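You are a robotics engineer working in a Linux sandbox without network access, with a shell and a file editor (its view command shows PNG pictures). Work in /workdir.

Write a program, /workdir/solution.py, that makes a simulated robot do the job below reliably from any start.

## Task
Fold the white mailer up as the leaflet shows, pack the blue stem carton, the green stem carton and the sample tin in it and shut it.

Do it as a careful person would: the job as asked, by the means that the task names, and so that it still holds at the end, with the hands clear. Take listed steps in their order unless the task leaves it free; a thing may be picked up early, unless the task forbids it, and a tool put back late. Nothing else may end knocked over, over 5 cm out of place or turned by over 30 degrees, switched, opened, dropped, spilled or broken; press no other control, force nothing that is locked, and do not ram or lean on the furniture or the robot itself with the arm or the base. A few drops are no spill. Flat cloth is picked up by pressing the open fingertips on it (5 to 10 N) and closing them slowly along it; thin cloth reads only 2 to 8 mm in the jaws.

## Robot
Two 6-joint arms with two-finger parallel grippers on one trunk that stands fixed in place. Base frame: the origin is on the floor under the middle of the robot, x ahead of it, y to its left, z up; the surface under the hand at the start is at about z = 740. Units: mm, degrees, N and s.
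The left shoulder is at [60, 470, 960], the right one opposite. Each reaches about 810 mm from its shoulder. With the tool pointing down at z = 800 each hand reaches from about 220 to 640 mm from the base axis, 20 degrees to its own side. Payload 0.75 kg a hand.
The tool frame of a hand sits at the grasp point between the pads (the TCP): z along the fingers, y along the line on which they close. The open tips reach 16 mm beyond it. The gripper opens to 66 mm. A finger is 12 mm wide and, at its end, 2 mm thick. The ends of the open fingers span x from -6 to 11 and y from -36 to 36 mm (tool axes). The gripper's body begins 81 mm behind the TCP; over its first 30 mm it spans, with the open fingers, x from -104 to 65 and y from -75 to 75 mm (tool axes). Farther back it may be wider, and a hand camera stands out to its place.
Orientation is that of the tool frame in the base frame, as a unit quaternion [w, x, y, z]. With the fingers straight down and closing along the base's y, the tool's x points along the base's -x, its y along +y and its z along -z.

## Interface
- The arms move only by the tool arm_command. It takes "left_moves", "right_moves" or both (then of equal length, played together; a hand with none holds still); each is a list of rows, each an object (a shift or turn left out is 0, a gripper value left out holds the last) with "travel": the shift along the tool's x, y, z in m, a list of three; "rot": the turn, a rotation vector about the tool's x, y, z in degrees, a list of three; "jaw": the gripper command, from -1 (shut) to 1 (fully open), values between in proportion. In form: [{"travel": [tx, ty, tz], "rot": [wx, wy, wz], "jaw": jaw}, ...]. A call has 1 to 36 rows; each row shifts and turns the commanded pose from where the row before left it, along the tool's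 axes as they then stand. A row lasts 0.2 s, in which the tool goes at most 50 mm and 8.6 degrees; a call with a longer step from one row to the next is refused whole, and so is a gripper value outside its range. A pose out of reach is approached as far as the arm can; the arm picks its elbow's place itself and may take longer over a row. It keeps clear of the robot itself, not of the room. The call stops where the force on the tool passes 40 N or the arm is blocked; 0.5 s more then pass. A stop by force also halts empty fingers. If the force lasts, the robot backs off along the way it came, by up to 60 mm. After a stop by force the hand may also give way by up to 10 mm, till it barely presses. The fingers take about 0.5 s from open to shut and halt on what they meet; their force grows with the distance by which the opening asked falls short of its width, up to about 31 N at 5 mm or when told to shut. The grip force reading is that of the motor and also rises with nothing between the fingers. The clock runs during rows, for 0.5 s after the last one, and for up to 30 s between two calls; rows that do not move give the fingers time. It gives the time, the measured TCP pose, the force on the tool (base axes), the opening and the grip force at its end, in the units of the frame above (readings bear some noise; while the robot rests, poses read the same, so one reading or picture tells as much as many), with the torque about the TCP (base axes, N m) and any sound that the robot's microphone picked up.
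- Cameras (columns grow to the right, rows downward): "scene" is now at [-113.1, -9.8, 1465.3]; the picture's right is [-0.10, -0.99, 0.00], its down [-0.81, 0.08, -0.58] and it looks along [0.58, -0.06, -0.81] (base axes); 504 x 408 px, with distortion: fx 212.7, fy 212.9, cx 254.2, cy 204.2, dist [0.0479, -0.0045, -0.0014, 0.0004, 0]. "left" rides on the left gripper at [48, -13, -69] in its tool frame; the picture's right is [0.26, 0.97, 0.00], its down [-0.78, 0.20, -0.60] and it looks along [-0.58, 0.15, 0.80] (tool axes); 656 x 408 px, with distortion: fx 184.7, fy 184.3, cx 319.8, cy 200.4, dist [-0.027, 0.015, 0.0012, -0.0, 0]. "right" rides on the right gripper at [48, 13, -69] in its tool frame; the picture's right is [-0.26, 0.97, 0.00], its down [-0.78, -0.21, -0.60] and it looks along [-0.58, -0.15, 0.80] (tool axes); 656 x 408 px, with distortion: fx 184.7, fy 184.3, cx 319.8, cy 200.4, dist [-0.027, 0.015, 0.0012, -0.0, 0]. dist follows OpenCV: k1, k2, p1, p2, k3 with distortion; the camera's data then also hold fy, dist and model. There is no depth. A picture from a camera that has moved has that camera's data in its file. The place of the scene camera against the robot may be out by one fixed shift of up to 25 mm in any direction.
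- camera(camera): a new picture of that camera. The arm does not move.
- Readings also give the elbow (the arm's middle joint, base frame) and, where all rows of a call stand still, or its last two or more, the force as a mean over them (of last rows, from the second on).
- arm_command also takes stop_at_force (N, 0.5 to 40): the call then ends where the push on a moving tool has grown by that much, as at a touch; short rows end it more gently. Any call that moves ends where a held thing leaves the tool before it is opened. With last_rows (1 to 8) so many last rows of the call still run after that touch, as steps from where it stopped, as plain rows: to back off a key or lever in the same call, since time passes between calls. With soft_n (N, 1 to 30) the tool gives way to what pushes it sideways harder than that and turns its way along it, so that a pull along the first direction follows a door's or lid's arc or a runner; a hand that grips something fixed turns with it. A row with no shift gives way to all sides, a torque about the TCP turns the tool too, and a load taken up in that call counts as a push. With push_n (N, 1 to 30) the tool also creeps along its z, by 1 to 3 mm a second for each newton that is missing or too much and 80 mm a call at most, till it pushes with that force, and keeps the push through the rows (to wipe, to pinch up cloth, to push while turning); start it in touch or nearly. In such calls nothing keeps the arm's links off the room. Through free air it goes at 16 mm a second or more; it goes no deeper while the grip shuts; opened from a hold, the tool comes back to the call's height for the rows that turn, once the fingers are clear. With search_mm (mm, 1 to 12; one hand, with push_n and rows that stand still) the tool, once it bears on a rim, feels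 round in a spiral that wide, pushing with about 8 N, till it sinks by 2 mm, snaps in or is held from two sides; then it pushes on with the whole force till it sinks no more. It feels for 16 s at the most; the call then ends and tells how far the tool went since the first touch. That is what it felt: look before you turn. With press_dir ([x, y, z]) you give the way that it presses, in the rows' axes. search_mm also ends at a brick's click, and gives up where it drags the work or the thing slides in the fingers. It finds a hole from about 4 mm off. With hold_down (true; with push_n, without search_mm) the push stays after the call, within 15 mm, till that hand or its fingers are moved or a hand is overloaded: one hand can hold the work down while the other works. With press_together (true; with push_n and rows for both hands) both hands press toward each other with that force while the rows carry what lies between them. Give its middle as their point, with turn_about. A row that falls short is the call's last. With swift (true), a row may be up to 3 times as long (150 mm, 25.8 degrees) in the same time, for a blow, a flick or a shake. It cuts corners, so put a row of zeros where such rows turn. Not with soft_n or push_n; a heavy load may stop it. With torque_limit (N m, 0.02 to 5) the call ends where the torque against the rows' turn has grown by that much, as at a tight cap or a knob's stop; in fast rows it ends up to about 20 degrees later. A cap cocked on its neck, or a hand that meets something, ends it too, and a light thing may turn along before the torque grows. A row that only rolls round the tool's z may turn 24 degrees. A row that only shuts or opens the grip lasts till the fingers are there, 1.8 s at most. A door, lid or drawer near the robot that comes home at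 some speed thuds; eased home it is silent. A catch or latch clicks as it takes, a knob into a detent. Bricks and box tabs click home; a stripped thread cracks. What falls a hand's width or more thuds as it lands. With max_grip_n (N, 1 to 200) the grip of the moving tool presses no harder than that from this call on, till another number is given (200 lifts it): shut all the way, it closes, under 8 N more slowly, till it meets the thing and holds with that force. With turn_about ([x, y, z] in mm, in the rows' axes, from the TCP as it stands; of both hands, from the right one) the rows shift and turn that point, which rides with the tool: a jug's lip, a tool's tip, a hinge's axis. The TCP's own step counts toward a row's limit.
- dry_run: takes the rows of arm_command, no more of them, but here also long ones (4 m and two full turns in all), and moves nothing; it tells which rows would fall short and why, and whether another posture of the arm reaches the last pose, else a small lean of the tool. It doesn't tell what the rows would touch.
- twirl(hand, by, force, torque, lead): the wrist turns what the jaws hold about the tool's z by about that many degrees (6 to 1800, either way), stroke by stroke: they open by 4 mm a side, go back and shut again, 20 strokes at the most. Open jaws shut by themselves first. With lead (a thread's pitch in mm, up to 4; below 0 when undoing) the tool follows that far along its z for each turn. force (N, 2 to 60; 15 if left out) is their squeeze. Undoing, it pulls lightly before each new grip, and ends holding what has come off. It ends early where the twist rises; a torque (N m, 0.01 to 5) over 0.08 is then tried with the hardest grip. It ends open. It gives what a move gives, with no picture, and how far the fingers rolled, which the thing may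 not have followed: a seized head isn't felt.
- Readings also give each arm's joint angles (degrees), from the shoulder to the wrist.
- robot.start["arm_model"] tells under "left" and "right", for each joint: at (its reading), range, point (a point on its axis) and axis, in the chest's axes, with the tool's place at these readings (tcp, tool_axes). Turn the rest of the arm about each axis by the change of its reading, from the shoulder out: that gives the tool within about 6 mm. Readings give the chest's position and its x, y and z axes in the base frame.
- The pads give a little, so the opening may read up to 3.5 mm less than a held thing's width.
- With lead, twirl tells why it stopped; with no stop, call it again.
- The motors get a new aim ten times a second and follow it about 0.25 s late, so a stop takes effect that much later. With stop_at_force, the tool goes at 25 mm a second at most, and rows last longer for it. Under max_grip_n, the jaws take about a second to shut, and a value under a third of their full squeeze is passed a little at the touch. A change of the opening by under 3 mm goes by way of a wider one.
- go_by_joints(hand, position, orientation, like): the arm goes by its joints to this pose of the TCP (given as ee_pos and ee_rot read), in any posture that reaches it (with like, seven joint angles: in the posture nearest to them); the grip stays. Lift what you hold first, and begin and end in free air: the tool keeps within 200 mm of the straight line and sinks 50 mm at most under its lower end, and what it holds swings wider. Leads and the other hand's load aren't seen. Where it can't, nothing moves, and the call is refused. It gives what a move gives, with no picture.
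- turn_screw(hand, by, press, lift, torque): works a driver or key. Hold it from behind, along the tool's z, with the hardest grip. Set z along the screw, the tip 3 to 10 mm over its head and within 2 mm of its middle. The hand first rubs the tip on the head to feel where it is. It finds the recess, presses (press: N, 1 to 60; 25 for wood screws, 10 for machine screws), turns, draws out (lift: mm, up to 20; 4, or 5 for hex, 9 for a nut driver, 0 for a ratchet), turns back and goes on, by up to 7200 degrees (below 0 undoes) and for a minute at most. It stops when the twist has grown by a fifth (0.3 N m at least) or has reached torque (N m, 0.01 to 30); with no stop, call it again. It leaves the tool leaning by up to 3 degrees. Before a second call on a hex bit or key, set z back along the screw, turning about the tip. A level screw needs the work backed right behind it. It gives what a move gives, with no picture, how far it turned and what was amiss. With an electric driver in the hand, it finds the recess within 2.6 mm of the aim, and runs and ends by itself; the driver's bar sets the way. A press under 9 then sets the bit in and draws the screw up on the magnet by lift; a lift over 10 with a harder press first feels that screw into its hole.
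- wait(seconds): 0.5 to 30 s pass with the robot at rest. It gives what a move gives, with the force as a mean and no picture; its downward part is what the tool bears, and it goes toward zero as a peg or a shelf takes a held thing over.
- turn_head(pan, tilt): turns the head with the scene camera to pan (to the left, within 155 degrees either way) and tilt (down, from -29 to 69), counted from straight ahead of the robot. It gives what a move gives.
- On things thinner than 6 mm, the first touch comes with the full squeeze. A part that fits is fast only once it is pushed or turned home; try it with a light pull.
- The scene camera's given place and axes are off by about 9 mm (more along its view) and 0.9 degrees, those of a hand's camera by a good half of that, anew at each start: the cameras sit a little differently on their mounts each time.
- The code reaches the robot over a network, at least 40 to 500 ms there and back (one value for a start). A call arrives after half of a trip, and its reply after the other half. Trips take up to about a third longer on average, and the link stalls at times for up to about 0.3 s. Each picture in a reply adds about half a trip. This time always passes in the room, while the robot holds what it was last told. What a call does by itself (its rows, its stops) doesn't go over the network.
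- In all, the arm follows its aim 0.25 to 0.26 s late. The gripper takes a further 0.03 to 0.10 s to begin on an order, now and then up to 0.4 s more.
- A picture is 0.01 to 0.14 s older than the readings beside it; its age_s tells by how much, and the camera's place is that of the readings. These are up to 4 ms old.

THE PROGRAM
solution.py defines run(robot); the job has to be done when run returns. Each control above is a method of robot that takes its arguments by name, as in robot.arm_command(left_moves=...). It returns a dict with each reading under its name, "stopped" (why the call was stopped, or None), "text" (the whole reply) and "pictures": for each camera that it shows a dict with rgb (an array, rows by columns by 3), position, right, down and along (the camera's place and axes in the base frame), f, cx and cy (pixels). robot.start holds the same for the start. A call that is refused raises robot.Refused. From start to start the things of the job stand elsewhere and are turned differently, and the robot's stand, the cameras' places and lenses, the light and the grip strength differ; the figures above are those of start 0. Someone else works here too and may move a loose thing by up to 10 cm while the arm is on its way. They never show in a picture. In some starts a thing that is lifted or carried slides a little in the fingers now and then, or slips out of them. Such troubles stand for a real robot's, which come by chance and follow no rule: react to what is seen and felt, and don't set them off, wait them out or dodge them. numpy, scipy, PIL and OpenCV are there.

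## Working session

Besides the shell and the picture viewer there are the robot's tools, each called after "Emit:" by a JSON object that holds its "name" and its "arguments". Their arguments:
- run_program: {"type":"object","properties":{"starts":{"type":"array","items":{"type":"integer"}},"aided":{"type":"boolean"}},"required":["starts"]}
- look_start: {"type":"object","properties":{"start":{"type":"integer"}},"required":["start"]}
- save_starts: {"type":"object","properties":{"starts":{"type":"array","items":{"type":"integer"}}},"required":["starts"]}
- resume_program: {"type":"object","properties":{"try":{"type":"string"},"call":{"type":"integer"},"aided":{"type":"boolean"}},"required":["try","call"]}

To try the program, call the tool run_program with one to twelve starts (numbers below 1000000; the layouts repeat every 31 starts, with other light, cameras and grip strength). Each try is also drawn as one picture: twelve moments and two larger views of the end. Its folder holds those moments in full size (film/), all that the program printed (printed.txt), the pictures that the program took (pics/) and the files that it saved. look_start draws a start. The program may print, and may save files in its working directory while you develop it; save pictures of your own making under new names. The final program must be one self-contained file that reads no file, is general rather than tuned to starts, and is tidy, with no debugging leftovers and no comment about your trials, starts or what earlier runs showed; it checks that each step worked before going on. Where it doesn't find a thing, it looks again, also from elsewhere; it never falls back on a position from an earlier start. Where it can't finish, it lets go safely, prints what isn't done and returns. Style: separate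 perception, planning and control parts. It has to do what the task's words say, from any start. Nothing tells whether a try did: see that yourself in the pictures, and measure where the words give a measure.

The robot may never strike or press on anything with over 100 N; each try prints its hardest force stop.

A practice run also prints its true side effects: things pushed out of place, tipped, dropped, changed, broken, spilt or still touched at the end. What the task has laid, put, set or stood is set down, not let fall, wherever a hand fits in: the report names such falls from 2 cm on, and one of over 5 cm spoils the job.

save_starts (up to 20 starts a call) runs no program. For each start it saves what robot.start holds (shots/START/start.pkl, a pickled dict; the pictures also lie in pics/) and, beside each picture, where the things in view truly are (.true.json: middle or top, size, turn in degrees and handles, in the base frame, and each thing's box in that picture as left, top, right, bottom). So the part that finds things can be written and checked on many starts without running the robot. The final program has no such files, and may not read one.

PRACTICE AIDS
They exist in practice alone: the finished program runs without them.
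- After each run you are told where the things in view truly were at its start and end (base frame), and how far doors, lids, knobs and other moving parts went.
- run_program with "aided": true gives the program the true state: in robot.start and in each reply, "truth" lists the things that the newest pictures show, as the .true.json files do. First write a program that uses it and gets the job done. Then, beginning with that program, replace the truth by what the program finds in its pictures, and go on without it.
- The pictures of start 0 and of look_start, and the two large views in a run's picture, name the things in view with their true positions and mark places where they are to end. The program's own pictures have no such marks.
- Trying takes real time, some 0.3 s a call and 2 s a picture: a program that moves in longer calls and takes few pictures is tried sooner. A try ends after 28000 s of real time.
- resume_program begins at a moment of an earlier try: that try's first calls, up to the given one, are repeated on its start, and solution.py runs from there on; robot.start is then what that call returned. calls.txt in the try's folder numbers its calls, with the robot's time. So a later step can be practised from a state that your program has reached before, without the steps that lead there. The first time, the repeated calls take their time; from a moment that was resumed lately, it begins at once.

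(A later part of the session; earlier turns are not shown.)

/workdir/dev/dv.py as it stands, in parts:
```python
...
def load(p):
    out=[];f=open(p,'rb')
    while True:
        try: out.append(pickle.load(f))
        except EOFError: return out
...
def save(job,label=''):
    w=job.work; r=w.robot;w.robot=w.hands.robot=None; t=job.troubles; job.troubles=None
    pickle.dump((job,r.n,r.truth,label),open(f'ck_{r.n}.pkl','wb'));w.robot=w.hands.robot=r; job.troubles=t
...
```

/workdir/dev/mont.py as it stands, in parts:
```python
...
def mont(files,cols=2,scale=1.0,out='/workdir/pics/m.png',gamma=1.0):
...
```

```bash
cd /workdir && cat src/60_workplace.py
```

```text
# ======================================================================
# The job: looking, moving about and holding
# ======================================================================


class Workplace:
    """The robot's hands and cameras, and what it knows of the mailer and the things."""

    def __init__(self, robot):
        self.robot = robot
        self.hands = Hands(robot)
        self.mailer, self.calibrated = None, False
        self.things = things_to_pack()
        self.holds = dict.fromkeys(HANDS)
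        self.scene_step = np.zeros(6)

    # ---- looking

    def view(self, camera, spread=(0.5, 0.15)):
        picture = self.robot.camera(camera=camera)["pictures"][camera]
        if camera == "scene":
            view = View(picture, nudged(reported_camera(picture), self.scene_step), spread)
        else:
            view = View(picture, self.hands[camera].model.camera(self.hands[camera].joints), spread)
        for hand, arm in self.hands.arms.items():
            blocks = arm.model.blocks(arm.joints, arm.opening)
            view.hide(blocks[:4] if hand == camera else blocks)
        return view

    def sight_flat_blank(self):
        for pan, tilt in ((-10, 52), (5, 60), (-25, 45)):
            self.hands.take(self.robot.turn_head(pan=pan, tilt=tilt))
            scene = self.view("scene", (9, 0.9))
            fit = find_flat_blank(scene)
            if fit.agreement > 0.7:
                return scene, fit.mailer
        raise StepFailed("the flat mailer is not to be seen")

    def survey(self, hand, calibration):
        """Look at the blank from all round with one hand's camera; tell how often it was seen well."""
        arm, views, seen = self.hands[hand], [], 0
        for target in survey_poses(arm.model, calibration.mailer):
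            if arm.model.posture(target) is None:
                continue
            self.approach(hand, target, FULL_OPENING)
            views.append(self.view(hand, (10, 6 if seen < 3 else 2)))
            fit = locate_camera(views[-1], calibration.mailer)
            if fit.agreement > 0.85 and fit.found.sum() > 100:
                calibration.add_sighting(hand, arm.joints, fit)
                calibration.solve()
                seen += 1
        calibration.add_mount(hand, *locate_fingers(views, arm.model.camera_mount, arm.opening))
        self.park(hand)
        return seen

    def calibrate(self):
        """Learn the errors of the arms and the cameras from the flat blank."""
        for hand in HANDS:
            self.hands.restart_at(hand, parking_pose(hand))
        for _ in range(3):
            scene, blank = self.sight_flat_blank()
            self.mailer = blank
            calibration = Calibration({hand: self.hands[hand].model for hand in HANDS}, blank)
            seen = [self.survey(hand, calibration) for hand in ("right", "left")]
            if min(seen) >= 6 and distance(self.sight_flat_blank()[1].frame, blank.frame) < 4 and calibration.solve().max() < 2:
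                self.mailer, self.calibrated = calibration.mailer, True
                self.scene_step = difference(locate_camera(scene, self.mailer).cameras[0], scene.reported)
                return
        raise StepFailed("the cameras do not agree on where the mailer lies")

    def look(self, *cameras, expect=None):
        """Bring the mailer's model up to date; `expect` gives the least, likely and greatest angle of changed creases."""
        expect = expect or {}
        guess = self.mailer.changed({name: likely for name, (_, likely, _) in expect.items()})
        ranges = {name: (least, greatest) for name, (least, _, greatest) in expect.items()}
        views = {camera: self.view(camera) for camera in cameras}
        fit = refit_mailer(list(views.values()), guess, ranges)
        if fit.agreement < 0.6:
            views = [views.get(camera) or self.view(camera) for camera in ("scene", *HANDS)]
            fit = best_refit(views, swayed(guess) + [search_mailer(views[0], guess, ranges)], ranges)
        if fit.agreement < 0.42:
            fit = refit_mailer(views[:1], guess, ranges)  # from close by, small errors of the model count for too much
            if fit.agreement < 0.75:
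                raise StepFailed("the mailer does not look as it should")
        self.mailer = fit.mailer.changed({name: guess[name] for name in CREASES if not fit.confirms(name)})
        return fit

    def review(self, loose):
        """Look at the whole mailer afresh; the loose creases may stand anywhere."""
        with contextlib.suppress(StepFailed):
            self.look("scene")
        for hand in HANDS:
            self.approach(hand, shifted(viewpoint(self.mailer, hand), 30 * UP), FULL_OPENING)
        self.mailer, doubts = explain_changes([self.view(camera) for camera in (*HANDS, "scene")], self.mailer, loose)
        self.look(*HANDS, "scene", expect={name: (ANY_FOLD[0], self.mailer[name], ANY_FOLD[1]) for name in doubts})

    def inspect(self, hand, expect):
        """See what a hand has done, from a second place too if the first crease named does not show."""
        self.hands.grip(hand, FULL_OPENING)
        if not self.look(hand, "scene", expect=expect).confirms(next(iter(expect))):
            self.approach(hand, viewpoint(self.mailer, hand), FULL_OPENING)
            self.look(*HANDS, "scene", expect=expect)

    def blocks(self, but=None):
        return [thing.block() for thing in self.things if thing is not but and thing.place is not None]

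    def spot(self, hand, thing, around, floor):
        """Look for a thing near a point with a hand's camera."""
        place = find_thing(self.view(hand), thing, around - 150, around + 150, floor, 1.0)
        thing.place = thing.place if place is None else place
        return place is not None

    def search(self, thing):
        """Look for a thing all over the table: with the scene camera, then with the hands' cameras."""
        self.park()
        thing.place = find_thing(self.view("scene"), thing, *TABLE_CORNERS, TABLE_Z, 2.0)
        for x, y in ((self.mailer["x"], self.mailer["y"]), (340, -350), (520, -330), (520, -150), (340, 150), (520, 150)):
            if thing.place is None:
                point = np.array((x, y, TABLE_Z))
                hand = self.nearest_hand(point)
                place = pose(point + 110 * UP, turn(UP * bearing(point - self.hands[hand].model.shoulder)))
                self.approach(hand, grasp_pose(self.hands[hand].model, place), FULL_OPENING)
                self.spot(hand, thing, point, TABLE_Z)
                self.park()
        if thing.place is None:
            raise StepFailed(f"the {thing.name} is not to be seen")

    # ---- moving about

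    def nearest_hand(self, point):
        return min(HANDS, key=lambda hand: np.linalg.norm(point - self.hands[hand].model.shoulder))

    def withdraw(self, hand, height):
        here = self.hands[hand].goal_pose
        self.hands.move(hand, shifted(here, 10 * UP), pace=SLOW)
        self.hands.move(hand, shifted(here, max(11, TABLE_Z + height - here[2, 3]) * UP), pace=25)

    def back_off(self, hand, length):
        self.hands.move(hand, backed(self.hands[hand].goal_pose, length))

    def approach(self, hand, target, opening):
        """Go to a pose in free air, round whatever stands in the way."""
        self.let_go(hand)
        arm, frame = self.hands[hand], self.mailer.frame
        here, aside = arm.goal_pose, SIDE[hand] * frame[:3, 0]
        beside = frame @ pose((SIDE[hand] * 240, -30, 170), leaning(hand, 10, 0, 250))
        shifts = [60 * UP, 80 * aside + 40 * UP, 140 * UP, 170 * aside + 60 * UP]
        detours = [[shifted(here, shift), shifted(target, shift)] for shift in shifts] + [[beside]]
        detours += [[shifted(here, shift), beside] + last for shift in shifts for last in ([], [shifted(target, 70 * UP)])]
        surroundings = Surroundings(arm, self.hands[OTHER[hand]], self.mailer, self.blocks())
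        self.hands.swing(hand, surroundings.route(target, opening, detours), opening)

    def line_up(self, hand, plan, height, opening):
        """Go above a pose that `plan` lays out on the mailer, and make sure that the mailer is still there."""
        for _ in range(3):
            target = plan()
            self.approach(hand, shifted(target, height * UP), opening)
            self.look(*[hand] + ["scene"] * (opening < FULL_OPENING))
            if distance(plan(), target) < 8:
                return plan()
        raise StepFailed("the mailer does not stay in its place")

    def park(self, *hands):
        for hand in hands or sorted(HANDS, key=lambda hand: self.holds[hand] is not None):
            if distance(self.hands[hand].goal_pose, parking_pose(hand)) > 20:
                self.approach(hand, parking_pose(hand), FULL_OPENING)

    # ---- holding the mailer

    def is_holding(self, hand, hold):
        arm = self.hands[hand]
        return self.holds[hand] == hold and distance(arm.pose, arm.goal_pose) < 8 and abs((arm.pose - arm.goal_pose)[2, 3]) < 4.5

    def let_go(self, hand):
        hold, self.holds[hand] = self.holds[hand], None
        if hold == "front wall":
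            self.hands.lean_on(hand, np.zeros(3))
            self.hands.close_gently(hand, 24)
            right, back, _ = self.mailer.frame[:3, :3].T
            self.hands.move(hand, nudged(self.hands[hand].goal_pose, np.r_[4 * back + 35 * UP, 16 * right]))
        if hold is not None:
            self.withdraw(hand, 115)

    def hold_down(self, hand, spot, lean, opening=40, height=110, force=18):
        """Press the card on the table with both fingertips."""
        if not self.is_holding(hand, spot):
            target = self.line_up(hand, lambda: pressing(self.mailer, hand, spot, leaning(hand, *lean), opening), height, opening)
            self.holds[hand] = spot
            self.hands.move(hand, shifted(target, 8 * UP), pace=25)
            self.hands.move(hand, target, pace=3, push=-force * UP)

    def hold_by_side(self, hand, hold=ON_SIDE_WALL):
        """Press the mailer on the table by the top of a finished side wall."""
        for _ in range(3):
            if self.is_holding(hand, hold):
                return
            target = self.line_up(hand, lambda: pressing_side(self.mailer, hand, hold), 40, hold[2])
            self.holds[hand] = hold
            self.hands.move(hand, shifted(target, 7 * UP))
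            self.hands.settle(hand)
            self.hands.move(hand, target, pace=2)
            self.hands.lean_on(hand, -3 * SIDE[hand] * self.mailer.frame[:3, 0] - 25 * UP)
        if not self.is_holding(hand, hold):
            raise StepFailed(f"the {hand} hand slips off the side wall")

    def hold_by_front(self, hand):
        """Clamp the front wall and press the floor behind it on the table."""
        if not self.is_holding(hand, "front wall"):
            self.line_up(hand, lambda: astride_front(self.mailer, hand, WALL), 25, 34)
            above, halfway, target = (astride_front(self.mailer, hand, height) for height in (WALL + 8, 38, 0))
            self.holds[hand] = "front wall"
            self.hands.move(hand, above)
            self.hands.settle(hand, 2, 1)
            self.hands.move(hand, halfway, shifted(target, 6 * UP), pace=8, opening=[30, 20])
            self.hands.settle(hand)
            self.hands.close_gently(hand, 5)
            self.hands.move(hand, target, pace=2)
            self.hands.lean_on(hand, -22 * UP)
            self.hands.grip(hand, 0)
        if not self.is_holding(hand, "front wall"):
            raise StepFailed(f"the {hand} hand did not get down astride the front wall")

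    def brace(self, hand):
        """Let the holding hand lean against a push from the other side."""
        arm = self.hands[hand]
        self.hands.move(hand, arm.goal_pose, push=arm.push * UP - 3 * SIDE[hand] * self.mailer.frame[:3, 0])

    # ---- working the card

    def push_round(self, stroke, first, last, pace=4.0):
        angles = angles_between(first, last)
        self.hands.move(stroke.hand, *map(stroke.pose, angles), pace=pace, push=list(map(stroke.force, angles)))

    def ease_off(self, stroke, first, last):
        self.hands.move(stroke.hand, *map(stroke.pose, angles_between(first, last)), pace=6)

    def crease(self, stroke, lead, farthest, slack):
        """Fold a panel far enough and long enough for it to keep part of the fold."""
        first = self.mailer[stroke.name]
        start = stroke.pose(first + stroke.face * lead)
        self.approach(stroke.hand, backed(start, 65), 0)
        self.hands.move(stroke.hand, start)
        self.push_round(stroke, first, farthest)
        self.hands.rest(SETTING_TIME)
        self.ease_off(stroke, farthest, slack)
        self.back_off(stroke.hand, 80)

    def lift_edge(self, hand, name, angle, press):
        """Carry the free edge of a flat panel upward on the pad of a finger that presses against it."""
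        start = self.line_up(hand, lambda: at_edge(self.mailer, name, self.mailer[name], -3, FULL_OPENING), 80, FULL_OPENING)
        opening = FULL_OPENING - 2 * (press + 3)
        self.hands.move(hand, shifted(start, 8 * UP), pace=20)
        self.hands.settle(hand, 2.5, 2)
        self.hands.move(hand, start, pace=2.5, push=-2 * UP)
        self.hands.close_gently(hand, opening)
        self.hands.move(hand, *edge_path(self.mailer, name, angle, press, opening), pace=2, push=UP)
        self.hands.grip(hand, FULL_OPENING)

    # ---- handling the things

    def grasp_for(self, hand, thing):
        return best_grasp(self.hands[hand].model, thing, obstacle_points(self.mailer, self.blocks(thing)))

    def pick_up(self, thing):
        """Take hold of a thing; give the hand that holds it."""
        for _ in range(ATTEMPTS):
            if thing.place is None:
                self.search(thing)
            expected = thing.place
            hand = self.nearest_hand(expected[:3, 3])
            self.approach(hand, shifted(self.grasp_for(hand, thing), 90 * UP), FULL_OPENING)
            if not self.spot(hand, thing, expected[:3, 3], expected[2, 3]):
                thing.place = None
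            elif distance(thing.place, expected) < 25:
                grasp = self.grasp_for(hand, thing)
                self.hands.move(hand, shifted(grasp, (thing.height + 8) * UP), opening=thing.width + 22)
                self.hands.settle(hand, 2)
                self.hands.move(hand, grasp, pace=SLOW)
                if distance(self.hands[hand].pose, grasp) < 7:
                    self.hands.settle(hand, 1.5, 1)
                    self.hands.grip(hand, 0, max_grip_n=15)
                    if self.has_hold_of(hand, thing):
                        thing.place = pose(thing.place[:3, 3], turn(UP * bearing(-grasp[:3, 0])))
                        return hand
                self.release(hand, thing.width + 22)
        raise StepFailed(f"the {thing.name} could not be picked up")

    def has_hold_of(self, hand, thing):
        return abs(self.hands[hand].opening - thing.width) < 5

    def release(self, hand, opening):
        self.hands.grip(hand, opening, max_grip_n=200)
        self.withdraw(hand, 100)

    def carry(self, hand, thing, plan, opening):
        """Carry the held thing to the place that `plan` gives and set it down; after a mishap, take it back."""
        start, planned, thing.place = thing.place, plan(), None
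        grip = inverse(start) @ self.hands[hand].goal_pose
        place = handier_way_round(self.hands[hand].model, start, planned, grip)
        way_back = [shifted(start @ grip, 10 * UP)]
        try:
            for waypoint in carrying_path(self.mailer, hand, start, place):
                self.hands.move(hand, waypoint @ grip)
                way_back.insert(0, waypoint @ grip)
                if not self.has_hold_of(hand, thing):
                    self.release(hand, FULL_OPENING)
                    return
            self.look("scene")
            if distance(plan(), planned) > 25:
                raise StepFailed("the mailer has moved")
            if distance(plan(), planned) > 4:
                above, place = (plan() @ inverse(planned) @ each for each in (way_back[0], place))
                self.hands.move(hand, above)
        except StepFailed:
            self.hands.move(hand, *way_back)
            self.set_down(hand, thing, start, grip, thing.width + 20)
            raise
        self.set_down(hand, thing, place, grip, opening)

    def set_down(self, hand, thing, place, grip, opening):
        """Lower the held thing till it bears, let go and see where it lies."""
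        self.hands.settle(hand, 1.5, 2)
        self.hands.move(hand, shifted(place @ grip, 7 * UP), pace=10)
        self.hands.move(hand, shifted(place @ grip, -2 * UP), pace=2.5, push=-UP)
        self.release(hand, opening)
        self.hands.grip(hand, FULL_OPENING)
        self.spot(hand, thing, place[:3, 3], place[2, 3])
```

```bash
cd /workdir && cat src/70_job.py; cat build.py
```

```text
# ======================================================================
# The job: its steps
# ======================================================================


class Job:
    """The steps of the leaflet; each is repeated until the cameras show that it has worked."""

    def __init__(self, robot):
        self.work = Workplace(robot)
        self.hands = self.work.hands
        self.troubles = StepFailed, robot.Refused
        self.locked = set()
        self.laid_straight = self.lid_pressed = False

    @property
    def mailer(self):
        return self.work.mailer

    def steps(self):
        """What each step is for, the test of it, and the action with its arguments."""
        def folded(name, angle):
            return lambda: self.mailer[name] >= angle

        def packed(thing):
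            return lambda: thing.place is not None and lies_clear_inside(self.mailer, thing)

        work = self.work
        yield "find the mailer", lambda: work.calibrated, work.calibrate
        for thing in work.things:
            yield f"put the {thing.name} aside", functools.partial(self.is_aside, thing), self.put_aside, thing
        yield "lay the blank straight", lambda: self.laid_straight, self.lay_straight
        for wall in ("back", "front"):
            yield f"raise the {wall} wall", folded(wall, 37), self.raise_wall, wall
        for wall in ("back", "front"):
            yield f"stand the {wall} wall up", folded(wall, 84), self.crease_wall, wall
        for side in ("right", "left"):
            for wall in ("back", "front"):
                yield f"fold the {side} {wall} ear in", folded(f"{side} {wall} ear", 72), self.fold_ear, side, wall
            yield f"lock the {side} side wall", functools.partial(self.locked.__contains__, side), self.close_side, side
        for thing in work.things:
            yield f"fetch the {thing.name} from behind the lid", functools.partial(self.is_at_hand, thing), self.fetch, thing
        yield "bend the lid back", lambda: self.mailer["lid"] < -37, self.bend_lid_back
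        first, second, tin = work.things
        yield f"pack the {first.name}", packed(first), self.pack, first
        yield f"push the {first.name} to the back", functools.partial(self.is_at_back, first), self.push_to_back, first
        for thing in (second, tin):
            yield f"pack the {thing.name}", packed(thing), self.pack, thing
        yield "crease the tuck flap", lambda: self.mailer["tuck"] > 58 and self.mailer["lid"] > -12, self.crease_tuck
        for side in HANDS:
            yield f"fold the {side} wing in", folded(f"{side} wing", 85), self.fold_wing, side
        yield "lower the lid", folded("lid", 40), self.lower_lid
        yield "tuck the flap in", folded("lid", 70), self.tuck_flap_in
        yield "press the lid home", self.is_shut, self.press_lid

    def do(self, what, is_done, action, *arguments):
        leeway = WORKABLE
        for _ in range(ATTEMPTS):
            if is_done():
                return
            try:
                self.keep_home(leeway)
                action(*arguments)
            except self.troubles as trouble:
                print(f"Trouble while trying to {what}: {trouble}")
                self.recover()
                leeway = NEAR
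        if not is_done():
            raise StepFailed(f"{ATTEMPTS} attempts were not enough")

    def free_hands(self):
        """Let go of everything and take the hands away."""
        for hand in sorted(HANDS, key=lambda hand: self.work.holds[hand] is not None):
            with contextlib.suppress(*self.troubles):
                self.work.let_go(hand)
                arm = self.hands[hand]
                if distance(arm.goal_pose, parking_pose(hand)) > 20:
                    self.hands.grip(hand, arm.opening + 10, max_grip_n=200)
                    self.work.back_off(hand, 70)
            with contextlib.suppress(*self.troubles):
                if self.mailer is not None:
                    self.work.park(hand)

    def recover(self):
        """After a mishap: take the hands away and look at the whole mailer afresh."""
        self.free_hands()
        if self.work.calibrated:
            with contextlib.suppress(*self.troubles):
                self.work.review([name for name in CREASES if not self.is_fixed(name)])

    def is_fixed(self, crease):
        if crease in WAY:
            return bool(self.locked)
        return crease.split()[0] in self.locked and "wing" not in crease

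    # ---- making room

    def is_aside(self, thing):
        return thing.place is not None and not is_in_the_way(self.mailer, thing.block())

    def put_aside(self, thing):
        work = self.work
        if thing.place is None:
            work.search(thing)
        if not self.is_aside(thing):
            hand = work.pick_up(thing)
            place = waiting_place(self.mailer, thing, work.blocks(thing))
            work.carry(hand, thing, lambda: place, thing.width + 20)

    def is_home(self, leeway):
        shift, twist = leeway
        return distance(self.mailer.frame, Mailer(HOME).frame) < shift and abs(self.mailer["yaw"] - HOME["yaw"]) < twist

    def slide_home(self, leeway):
        """Draw the mailer over the table under the fingertips of both hands."""
        def plan():
            return {hand: sliding_pose(self.mailer, hand, hands[hand].model) for hand in HANDS}

        work, hands = self.work, self.hands
        for _ in range(4):
            far = {hand: (shifted(spot, 45 * UP), opening) for hand, (spot, opening) in plan().items()
                   if np.linalg.norm(difference(hands[hand].goal_pose, shifted(spot, 45 * UP))) > 35}
            for hand in sorted(far, key=lambda hand: work.holds[hand] is None):
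                work.approach(hand, *far[hand])
            if far:
                work.look(*HANDS, "scene")
            spots = {hand: spot for hand, (spot, _) in plan().items()}
            motion = next_slide(self.mailer, work.blocks()).frame @ inverse(self.mailer.frame)
            hands.follow({hand: [shifted(spots[hand], 7 * UP)] for hand in HANDS})
            for hand in self.locked:
                hands.settle(hand, 1.5, 2)
            hands.follow({hand: [spots[hand]] for hand in HANDS}, pace=3, push=-9 * UP)
            hands.follow({hand: [motion @ spots[hand]] for hand in HANDS}, pace=6, push=-9 * UP)
            hands.follow({hand: [shifted(motion @ spots[hand], height * UP) for height in (15, 45)] for hand in HANDS})
            work.look(*HANDS, "scene")
            if self.is_home(leeway):
                return

    def lay_straight(self):
        self.slide_home(EXACT)
        self.laid_straight = self.is_home(EXACT)

    def keep_home(self, leeway):
        """Bring a mailer that has strayed back to where both hands reach all of it."""
        if self.laid_straight and not self.is_home(leeway) and not any(10 < self.mailer[f"{side} outer"] < 80 for side in HANDS):
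            self.slide_home(NEAR)
            self.work.park()

    # ---- front and back walls

    def raise_wall(self, wall):
        """Curl a wall's ear up, slide a finger under it to the wall, and lift the wall."""
        work, hands, ear, way = self.work, self.hands, f"right {wall} ear", WAY[wall]
        work.hold_down("left", *{"back": ((5, 5), (27, -55, 125)), "front": ((10, 6), (37, 0, 180))}[wall], force=15.5)
        work.brace("left")
        for _ in range(4):
            if self.mailer[ear] < 6.5 and self.mailer[wall] < 10:
                work.lift_edge("right", ear, 38, 8)
                work.withdraw("right", 70)
                work.look("right", expect={ear: (-1, 15, 30)})
        if self.mailer[ear] < 6.5 and self.mailer[wall] < 10:
            return
        mailer, y, inward = self.mailer, WEDGE_Y[wall], -self.mailer.frame[:3, 0]
        work.approach("right", wedging(mailer, 145, way * 88, 40), FULL_OPENING)
        hands.move("right", wedging(mailer, 142, way * 88, 8))
        hands.move("right", wedging(mailer, 141, way * 88, 1.5), pace=3)
        hands.settle("right", 1.5)
        hands.move("right", wedging(mailer, 122, way * 90, 2), pace=4)
        if (hands["right"].goal_pose - hands["right"].pose)[:3, 3] @ inward < 8:
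            hands.move("right", wedging(mailer, 100, y, 2.5), wedging(mailer, 80, y, 2.5), wedging(mailer, 73, y, 3),
                       pace=4, push=[0 * UP, 0 * UP, 2 * UP + 4 * inward])
            x = np.clip((inverse(mailer.frame) @ hands["right"].pose)[0, 3] + 14, 72, 78)
            angles = angles_between(15, 100)
            pushes = [folding_force(mailer.changed({wall: angle}), wall, wall, (x, y)) + (x - 72) * inward for angle in angles]
            hands.move("right", *[prying(mailer, wall, angle, x) for angle in angles], pace=3, push=pushes)
            hands.rest(SETTING_TIME)
            hands.move("right", *[prying(mailer, wall, angle, 72) for angle in angles_between(100, 45)], pace=6)
        work.back_off("right", 90)
        work.inspect("right", {wall: (-1, 50, 75), ear: (-1, 16, 35)})

    def crease_wall(self, wall):
        """Lay a wall nearly flat on the floor, so that it springs back to upright."""
        work, hands = self.work, self.hands
        work.hold_down("left", (145, 0), (40, 0, 180), height=60)
        stroke = wall_stroke(self.mailer, wall)
        if wall == "back":
            path, pushes = laying_back_wall(self.mailer)
            work.approach("right", shifted(path[0], 60 * self.mailer.frame[:3, 0] + 30 * UP), 0)
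            hands.move("right", path[0])
            hands.move("right", *path, pace=7, push=pushes)
            self.flatten(stroke)
            hands.move("right", *path[::-1][:6], pace=15)
            work.back_off("right", 60)
        else:
            start = stroke.pose(self.mailer[wall] - 8)
            work.approach("right", shifted(start, 100 * UP), 0)
            hands.move("right", start)
            work.push_round(stroke, self.mailer[wall], 140, pace=3)
            work.ease_off(stroke, self.flatten(stroke), 80)
            work.withdraw("right", 110)
        other = "front" if wall == "back" else "back"
        expect = {wall: (30, 91, 110), other: (30, self.mailer[other], 105)}
        expect.update({f"{side} {wall} ear": (-55, -20, 25) for side in HANDS})
        work.mailer = self.mailer.changed({name: likely for name, (_, likely, _) in expect.items()})
        work.approach("right", viewpoint(self.mailer, "right"), FULL_OPENING)
        work.look(*HANDS, "scene", expect=expect)

    def flatten(self, stroke):
        """Press a wall down step by step, as its crease gives way; tell the angle last aimed at."""
        arm = self.hands[stroke.hand]
        for angle in (145, 148, 150, 152, 153, 154, 156, 158, 160):
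            self.hands.move(stroke.hand, stroke.pose(angle), pace=1, push=-12 * UP)
            if wall_angle(self.mailer, stroke.name, arm.pose) > 150:
                break
        self.hands.rest(SETTING_TIME)
        return angle

    # ---- ears and side walls

    def hold_for_side(self, side):
        if OTHER[side] in self.locked:
            self.work.hold_by_side(OTHER[side])
        else:
            self.work.hold_down(OTHER[side], (52, -12), (26, -15, 90), 30, 170)

    def loose_walls(self):
        return {} if self.locked else {wall: (55, self.mailer[wall], 105) for wall in WAY}

    def fold_ear(self, side, wall):
        work, name = self.work, f"{side} {wall} ear"
        if work.holds[side] is not None:
            work.approach(side, viewpoint(self.mailer, side), FULL_OPENING)
            work.look(side, "scene", expect={f"{side} {each} ear": (-55, self.mailer[f"{side} {each} ear"], 30) for each in WAY})
        self.hold_for_side(side)
        farthest = {"back": 141, "front": 150}[wall] + 5 * (self.mailer[name] > 40)
        work.crease(ear_stroke(self.mailer, side, wall), 14, farthest, 65)
        work.inspect(side, {name: (-45, 87, 115), **self.loose_walls()})

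    def right_walls(self, side, least):
        """Push the front and back walls upright where they lean outward."""
        work, mailer = self.work, self.mailer
        leaning_walls = [wall for wall in ("back", "front") if mailer[wall] < least]
        for wall in leaning_walls:
            start = righting(mailer, side, wall, mailer[wall], 8)
            work.approach(side, backed(start, 60), 0)
            self.hands.move(side, start)
            self.hands.move(side, *[righting(mailer, side, wall, angle) for angle in angles_between(mailer[wall], UPRIGHT[wall])], pace=6)
            self.hands.rest(1)
            self.hands.move(side, righting(mailer, side, wall, 80, 8), backed(start, 60), pace=8)
            work.mailer = self.mailer.changed({wall: 89})
        if leaning_walls:
            work.approach(side, viewpoint(self.mailer, side), FULL_OPENING)
            work.look(side, "scene", expect={wall: (60, self.mailer[wall], 105) for wall in WAY})

    def close_side(self, side):
        """Lift a side, roll its inner wall over the ears and rock it until its tabs click home."""
        work, outer = self.work, f"{side} outer"
        self.hold_for_side(side)
        self.right_walls(side, 86)
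        work.brace(OTHER[side])
        for _ in range(3):
            if self.mailer[outer] < 28:
                work.lift_edge(side, outer, 80, 7)
                self.hands.move(side, shifted(self.hands[side].goal_pose, 20 * UP + 70 * SIDE[side] * self.mailer.frame[:3, 0]))
                work.inspect(side, {outer: (-1, 33, 65), **self.loose_walls()})
        if self.mailer[outer] >= 28:
            self.right_walls(side, 84)
            self.roll_side(side)
            self.lock_side(side)
            self.check_side(side)

    def roll_side(self, side):
        work, hands, mailer = self.work, self.hands, self.mailer
        hem = min(mailer[f"{side} top"] + mailer[f"{side} inner"], 135)
        poses, openings = zip(*standing_side_up(mailer, side, hem))
        work.approach(side, shifted(poses[0], 70 * UP), openings[0])
        hands.move(side, poses[0])
        hands.move(side, *poses[1:], pace=5, opening=openings[1:])
        hems = [angle for angle in range(30, 131, 20) if angle > hem + 10] + [150]
        poses, openings = zip(*[rolling(mailer, side, 90, angle) for angle in hems])
        hands.move(side, *poses, pace=3, opening=openings, push=[rolling_force(mailer, side, angle) for angle in hems])

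    def lock_side(self, side):
        hands, clicks = self.hands, self.hands.clicks
        hands.move(side, clamping_side(self.mailer, side, 76, 6), pace=3, opening=[30])
        hands.move(side, clamping_side(self.mailer, side, 85, 3), pace=1.5, opening=[0])
        hands.grip(side, 0)
        for tilt in (-5, 3, -5, 3, -6, 5, -7, 6):
            if hands.clicks < clicks + 2 and hands[side].opening < 27:
                hands.move(side, clamping_side(self.mailer, side, 85, tilt))
        hands.move(side, clamping_side(self.mailer, side, 85, 0))
        hands.close_gently(side, min(hands[side].opening + 22, FULL_OPENING))
        self.work.withdraw(side, 110)

    def check_side(self, side):
        """A side is locked if its tabs have clicked and it stays upright; otherwise it springs half open."""
        work, (outer, top, inner, wing) = self.work, (f"{side} {part}" for part in ("outer", "top", "inner", "wing"))
        if self.hands.clicks:
            work.mailer = self.mailer.changed({top: 81, inner: 98, f"{side} back ear": 90, f"{side} front ear": 90})
            work.inspect(side, {outer: (30, 90, 95)})
        if self.hands.clicks and self.mailer[outer] > 84:
            self.locked.add(side)
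            self.hands.clicks = 0
        else:
            work.mailer = self.mailer.changed({top: 48})
            work.inspect(side, {outer: (30, 55, 95), inner: (0, 60, 105), wing: (-20, self.mailer[wing], 100), **self.loose_walls()})

    # ---- packing

    def is_at_hand(self, thing):
        return thing.place is not None and not is_behind_lid(self.mailer, thing)

    def fetch(self, thing):
        work = self.work
        if thing.place is None:
            work.search(thing)
        if not self.is_at_hand(thing):
            hand = work.pick_up(thing)
            place = place_beside(self.mailer, hand)
            work.carry(hand, thing, lambda: place, thing.width + 20)

    def bend_lid_back(self):
        """The upright lid would stand in the way of a hand that reaches to the floor."""
        self.work.hold_by_side("right")
        self.work.crease(lid_back_stroke(self.mailer, "left"), 8, -76, -32)
        self.work.inspect("left", {"lid": (-70, -46, 10)})

    def pack(self, thing):
        """The cartons go side by side on the floor, and the tin goes on top of them."""
        work = self.work
        if thing.place is None:
            work.search(thing)
        work.park(OTHER[work.nearest_hand(thing.place[:3, 3])])
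        hand = work.pick_up(thing)
        work.look("scene")
        first, second, _ = work.things
        if thing.is_round:
            x, y, _ = apply(inverse(self.mailer.frame), (first.place + second.place)[:3, 3] / 2)
            spot = np.clip(x, -20, 20), np.clip(y, 0, 8), HALF_THICK + first.height
        else:
            spot = 0, 2 if thing is first else -8, HALF_THICK
        work.carry(hand, thing, lambda: self.mailer.frame @ pose(spot), thing.width + 5)
        work.look(hand, "scene")

    def is_at_back(self, carton):
        return apply(inverse(self.mailer.frame), carton.block())[:, 1].mean() > FLOOR_Y - carton.width / 2 - 8

    def push_to_back(self, carton):
        """The push goes a little too far, since the carton drags the mailer along."""
        def at(y, z):
            return nudging(self.mailer, "left", (x, y, z))

        work, hands = self.work, self.hands
        corners = apply(inverse(self.mailer.frame), carton.block())
        x, near, far = corners[:, 0].mean(), max(corners[:, 1].min() - 8, -24), FLOOR_Y - carton.width + 1
        work.approach("left", at(near, 90), 0)
        hands.move("left", at(near, 30))
        hands.settle("left", 1.5)
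        hands.move("left", at(near, 10), at(far, 10), pace=4)
        hands.move("left", at(far - 8, 12), at(4, 100), pace=15)
        hands.grip("left", FULL_OPENING)
        work.look("left", "scene")
        work.spot("left", carton, self.mailer.frame[:3, 3], carton.place[2, 3])

    # ---- shutting

    def crease_tuck(self):
        """Pinch the tuck flap from the side, stand the lid up by it and fold it over."""
        work, hands = self.work, self.hands
        work.hold_by_front("right")
        mailer, lid, tuck = self.mailer, self.mailer["lid"], self.mailer["tuck"]
        work.approach("left", pinching_tuck(mailer, "left", lid, tuck, -30), 50)
        hands.move("left", pinching_tuck(mailer, "left", lid, tuck))
        hands.settle("left")
        hands.close_gently("left", 0)
        states = [(angle, tuck) for angle in angles_between(lid, 4)] + [(4, angle) for angle in angles_between(tuck, 124)]
        hands.move("left", *[pinching_tuck(mailer, "left", *state) for state in states + [(10, 124), (16, 124)]], pace=5)
        hands.rest(SETTING_TIME)
        states = [(8, 124)] + [(1, angle) for angle in angles_between(124, 74)]
        hands.move("left", *[pinching_tuck(mailer, "left", *state) for state in states], pace=6)
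        hands.close_gently("left", 36)
        work.back_off("left", 80)
        work.mailer = mailer.changed({"tuck": 72, "lid": 0})
        work.approach("left", viewpoint(self.mailer, "left"), FULL_OPENING)
        work.look("left", "scene", expect={"tuck": (-5, 72, 105), "lid": (-50, 0, 25), "left wing": (-25, -4, 100)})

    def fold_wing(self, side):
        work, name = self.work, f"{side} wing"
        work.approach(side, viewpoint(self.mailer, side), FULL_OPENING)
        work.look(side, "scene", expect={name: (-25, self.mailer[name], self.mailer[name] + 25)})
        work.hold_by_front(OTHER[side])
        work.crease(wing_stroke(self.mailer, side), 16, 148 + 2 * (self.mailer[name] > 40), 60)
        work.inspect(side, {name: (-5, 88, 115), "lid": (-25, self.mailer["lid"], 25)})

    def lower_lid(self):
        self.work.hold_by_side("left", BESIDE_LID)
        self.work.crease(lid_down_stroke(self.mailer, "right"), 6, 78, 35)
        self.work.mailer = self.mailer.changed({"back": 89.5, "lid": 46})
        self.work.approach("right", viewpoint(self.mailer, "right"), FULL_OPENING)
        self.work.look("right", "scene", expect={"lid": (-15, 46, 70)})

    def tuck_flap_in(self):
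        """Bend the tuck flap under the lid with one finger while the other presses the lid down."""
        work, hands = self.work, self.hands
        work.hold_by_side("left", BESIDE_LID)
        mailer = self.mailer
        start = straddling(mailer, "right", mailer["lid"], mailer["tuck"], 34, 12)[0]
        work.approach("right", backed(start, 70), FULL_OPENING)
        hands.move("right", backed(start, 3))
        hands.settle("right")
        poses, openings, pushes = zip(*[straddling(mailer, "right", *state) for state in TUCKING])
        hands.move("right", *poses, pace=2.5, push=pushes, opening=openings)
        hands.move("right", *[pressing_lid(mailer, "right", angle) for angle in (72, 80, 86, 89)],
                   pace=2.5, push=np.outer((4, 5, 6, 7), -UP), opening=[LID_PRESS_OPENING] * 4)
        work.withdraw("right", 150)
        work.approach("right", viewpoint(self.mailer, "right"), FULL_OPENING)
        work.mailer = mailer.changed({"back": 90})
        work.look("right", "scene", expect={"lid": (30, 88, 96), "tuck": (60, 90, 110)})

    def is_shut(self):
        return self.lid_pressed and self.mailer["back"] + self.mailer["lid"] > 177

    def press_lid(self):
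        """Hold the lid down till its crease has taken, and draw it forward so that the flap wedges."""
        work, hands = self.work, self.hands
        work.hold_by_side("left", BESIDE_LID)
        mailer = self.mailer.changed({"back": 90})
        angles = angles_between(min(self.mailer["back"] + self.mailer["lid"] - 96, 80), 90)
        work.approach("right", shifted(pressing_lid(mailer, "right", angles[0]), 40 * UP), LID_PRESS_OPENING)
        hands.move("right", pressing_lid(mailer, "right", angles[0]))
        hands.move("right", *[pressing_lid(mailer, "right", angle) for angle in angles],
                   pace=2.5, push=np.linspace(0 * UP, -10 * UP, len(angles)))
        hands.lean_on("right", -12 * UP - 6 * mailer.frame[:3, 1])
        hands.rest(25)
        hands.lean_on("right", -3 * UP - 2 * mailer.frame[:3, 1])
        work.withdraw("right", 120)
        self.lid_pressed = True
        for hand in ("right", "left"):
            work.approach(hand, viewpoint(self.mailer, hand), FULL_OPENING)
        work.mailer = self.mailer.changed({"back": 90})
        work.look(*HANDS, "scene", expect={"lid": (30, 90, 96), "tuck": (60, 89, 110)})


def run(robot):
    job = Job(robot)
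    steps = list(job.steps())
    try:
        while steps:
            job.do(*steps[0])
            steps.pop(0)
        print("The mailer is folded, packed and shut.")
    except StepFailed as trouble:
        print(f"Stopped, since {trouble}. Not done: " + "; ".join(step[0] for step in steps) + ".")
    finally:
        job.free_hands()
import glob
open('/workdir/final.py','w').write('\n\n\n'.join(open(f).read().strip('\n') for f in sorted(glob.glob('/workdir/src/*.py')))+'\n')
```

```bash
cd /workdir && sed -n 500,512p runs/083_start158/calls.txt | cut -c1-200; ls runs/083_start158/pics | tail -8; grep -n -i "stop" runs/083_start150/calls.txt runs/083_start154/calls.txt | cut -c1-260; cat dev/mont.py
```

```text
500 1241.4 s camera
501 1241.9 s camera
502 1243.6 s go_by_joints
503 1250.1 s arm_command
504 1250.5 s camera
505 1253.0 s arm_command
506 1254.9 s arm_command
507 1256.2 s arm_command
508 1258.7 s arm_command
509 1259.2 s camera
510 1261.0 s arm_command
511 1262.1 s arm_command
512 1266.9 s arm_command
734_scene.json
734_scene.png
750_left.json
750_left.png
751_right.json
751_right.png
752_scene.json
752_scene.png
import sys,glob,os
from PIL import Image,ImageDraw
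def mont(files,cols=2,scale=1.0,out='/workdir/pics/m.png',gamma=1.0):
    ims=[]
    for f in files:
        im=Image.open(f).convert('RGB')
        if f.endswith('left.png') or f.endswith('right.png'): im=im.rotate(180)
        if gamma!=1: im=im.point(lambda v:255*(v/255)**gamma)
        im=im.resize((int(im.width*scale),int(im.height*scale)),Image.LANCZOS)
        ImageDraw.Draw(im).text((3,3),os.path.basename(f),fill=(255,255,0)); ims.append(im)
    w=max(i.width for i in ims);h=max(i.height for i in ims)
    W=Image.new('RGB',(w*min(cols,len(ims)),h*((len(ims)+cols-1)//cols)))
    for i,im in enumerate(ims): W.paste(im,((i%cols)*w,(i//cols)*h))
    W.save(out)
if __name__=='__main__':
    mont(sys.argv[4:],int(sys.argv[1]),float(sys.argv[2]),gamma=float(sys.argv[3]))
```

```bash
cd /workdir && cat > dev/packed.py <<'E'
"""Montage of the last look into the packed mailer, and of the shut mailer, for each try of a run."""
import sys,glob,json,os,numpy as np
from PIL import Image,ImageDraw
run=sys.argv[1]; mode=sys.argv[2]
tiles=[]
for d in sorted(glob.glob(f'/workdir/runs/{run}_start*')):
    fs=sorted(glob.glob(d+'/pics/*.png'),key=lambda f:int(os.path.basename(f).split('_')[0]))
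    if mode=='packed':
        # hand, hand, scene in a row with the camera over the mailer
        cand=[]
        for a,b,c in zip(fs,fs[1:],fs[2:]):
            n=[os.path.basename(x)[:-4].split('_') for x in (a,b,c)]
            if n[0][1]==n[1][1]!='scene' and n[2][1]=='scene' and int(n[2][0])-int(n[0][0])==2:
                cand.append(a)
        f=cand[-1]
        im=Image.open(f).convert('RGB').rotate(180).crop((128,60,528,360))
    else:
        f=[x for x in fs if x.endswith(mode+'.png')][-1]
        im=Image.open(f).convert('RGB').rotate(180).crop((128,100,528,400))
    ImageDraw.Draw(im).text((3,3),d.split('_')[-1]+' '+os.path.basename(f),fill=(255,255,0)); tiles.append(im)
W=Image.new('RGB',(400*4,300*((len(tiles)+3)//4)))
for i,im in enumerate(tiles): W.paste(im,((i%4)*400,(i//4)*300))
W.save('/workdir/pics/m.png')
E
python3 dev/packed.py 083 packed; wc -l runs/083_start158/calls.txt; tail -3 runs/083_start158/calls.txt; awk '{print $4}' runs/083_start150/calls.txt | sort | uniq -c
```

```text
717 runs/083_start158/calls.txt
715 1790.5 s arm_command
716 1791.6 s go_by_joints
717 1797.1 s arm_command
    433 arm_command
    152 camera
     87 go_by_joints
      2 turn_head
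     16 wait
```

View /workdir/pics/m.png

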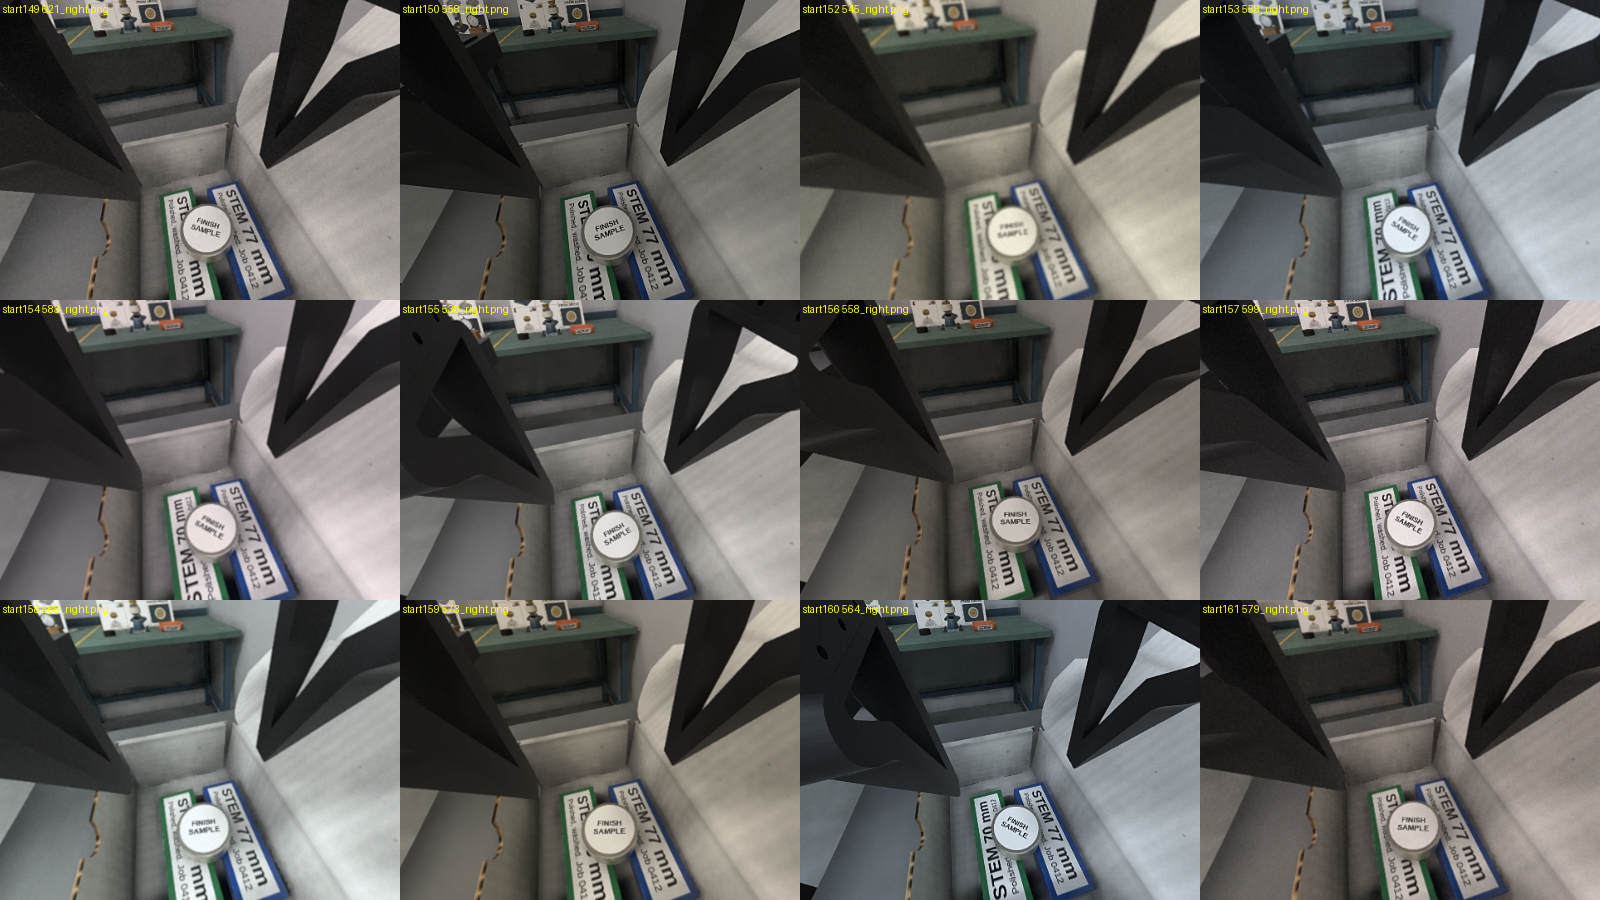

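```bash
cd /workdir && python3 dev/packed.py 083 right; ls pics | grep -i leaf; ls pics | wc -l
```

```text
1
```

View /workdir/pics/m.png

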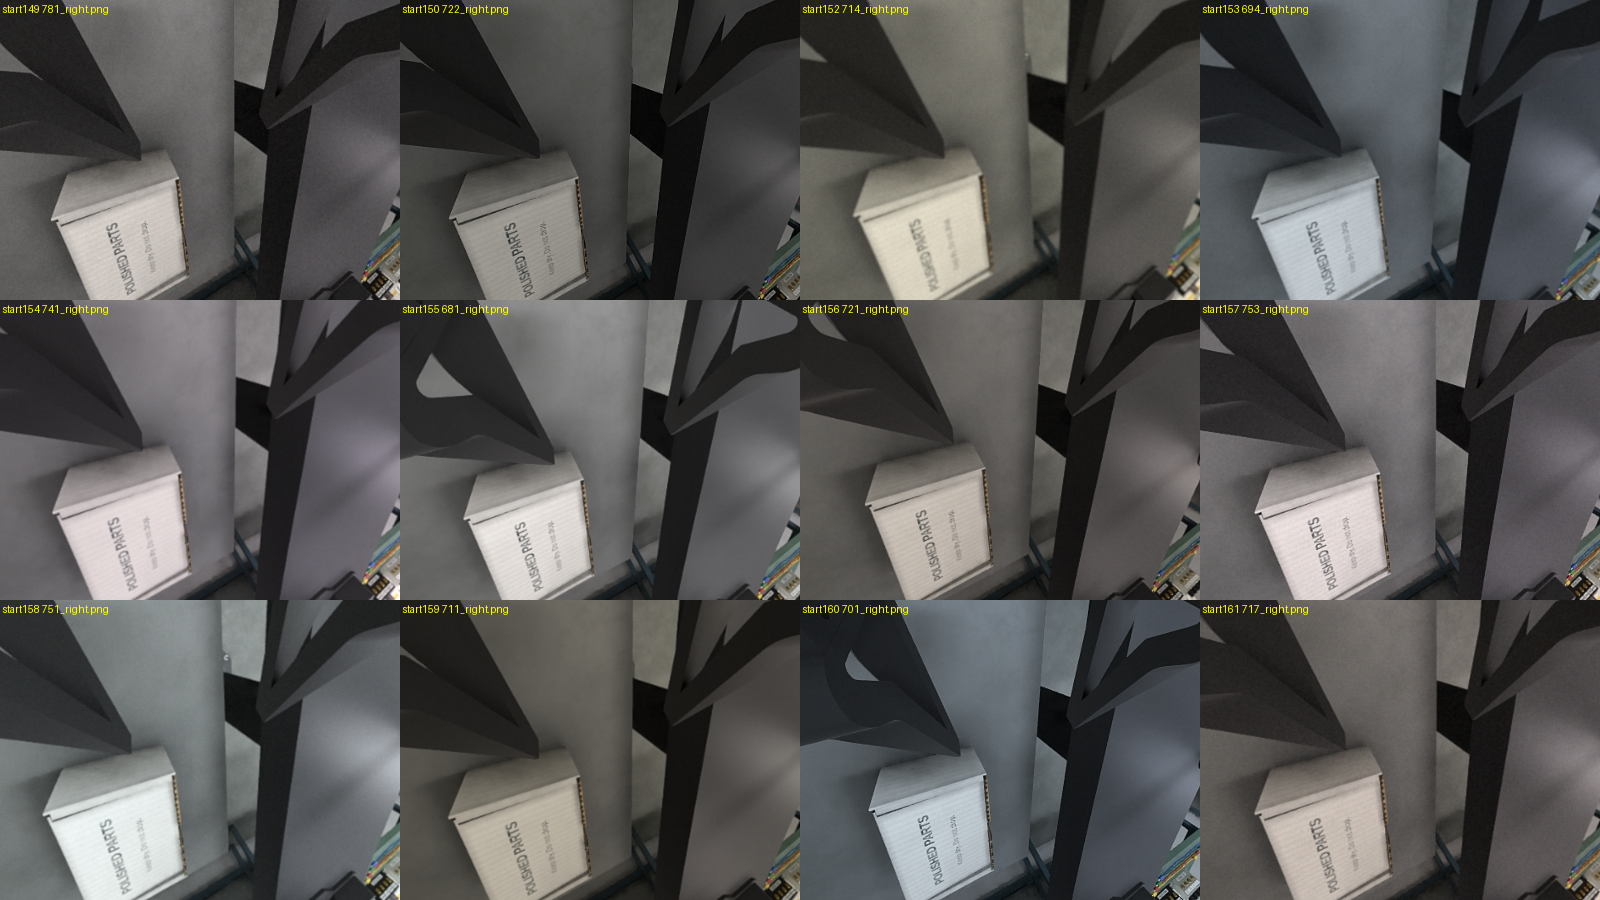

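```bash
cd /workdir && cat > dev/leaf.py <<'E'
import sys,glob,json,os,numpy as np
from PIL import Image
best=[]
for f in glob.glob('/workdir/runs/083_start15[3578]/pics/*.json'):
    if 'scene' in f: continue
    j=json.load(open(f)); p=np.array(j['position']); a=np.array(j['along']); dn=np.array(j['down'])
    t=np.array([700,-150,850.])-p; d=np.linalg.norm(t)
    s=(a-0.35*dn); s/=np.linalg.norm(s)
    if t@s/d>0.8: best.append((d,f))
best.sort(); print(best[:8])
sys.path.insert(0,'/workdir/dev'); from mont import mont
mont([f for _,f in best[:4]],2,1.25)
E
python3 dev/leaf.py
```

```text
[(np.float64(393.6430108613641), '/workdir/runs/083_start153/pics/029_right.json'), (np.float64(414.47377480366595), '/workdir/runs/083_start153/pics/048_left.json'), (np.float64(433.1875113619967), '/workdir/runs/083_start157/pics/026_right.json'), (np.float64(435.40521356547856), '/workdir/runs/083_start153/pics/469_left.json'), (np.float64(436.1342683165358), '/workdir/runs/083_start155/pics/453_left.json'), (np.float64(438.1495977403152), '/workdir/runs/083_start158/pics/476_left.json'), (np.float64(439.55215845221375), '/workdir/runs/083_start157/pics/510_left.json'), (np.float64(490.96974448533996), '/workdir/runs/083_start157/pics/029_right.json')]Traceback (most recent call last):
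  File "/workdir/dev/leaf.py", line 12, in <module>
    mont([f for _,f in best[:4]],2,1.25)
    ~~~~^^^^^^^^^^^^^^^^^^^^^^^^^^^^^^^^
  File "/workdir/dev/mont.py", line 6, in mont
    im=Image.open(f).convert('RGB')
       ~~~~~~~~~~^^^
    raise UnidentifiedImageError(msg)
PIL.UnidentifiedImageError: cannot identify image file '/workdir/runs/083_start153/pics/029_right.json'
```

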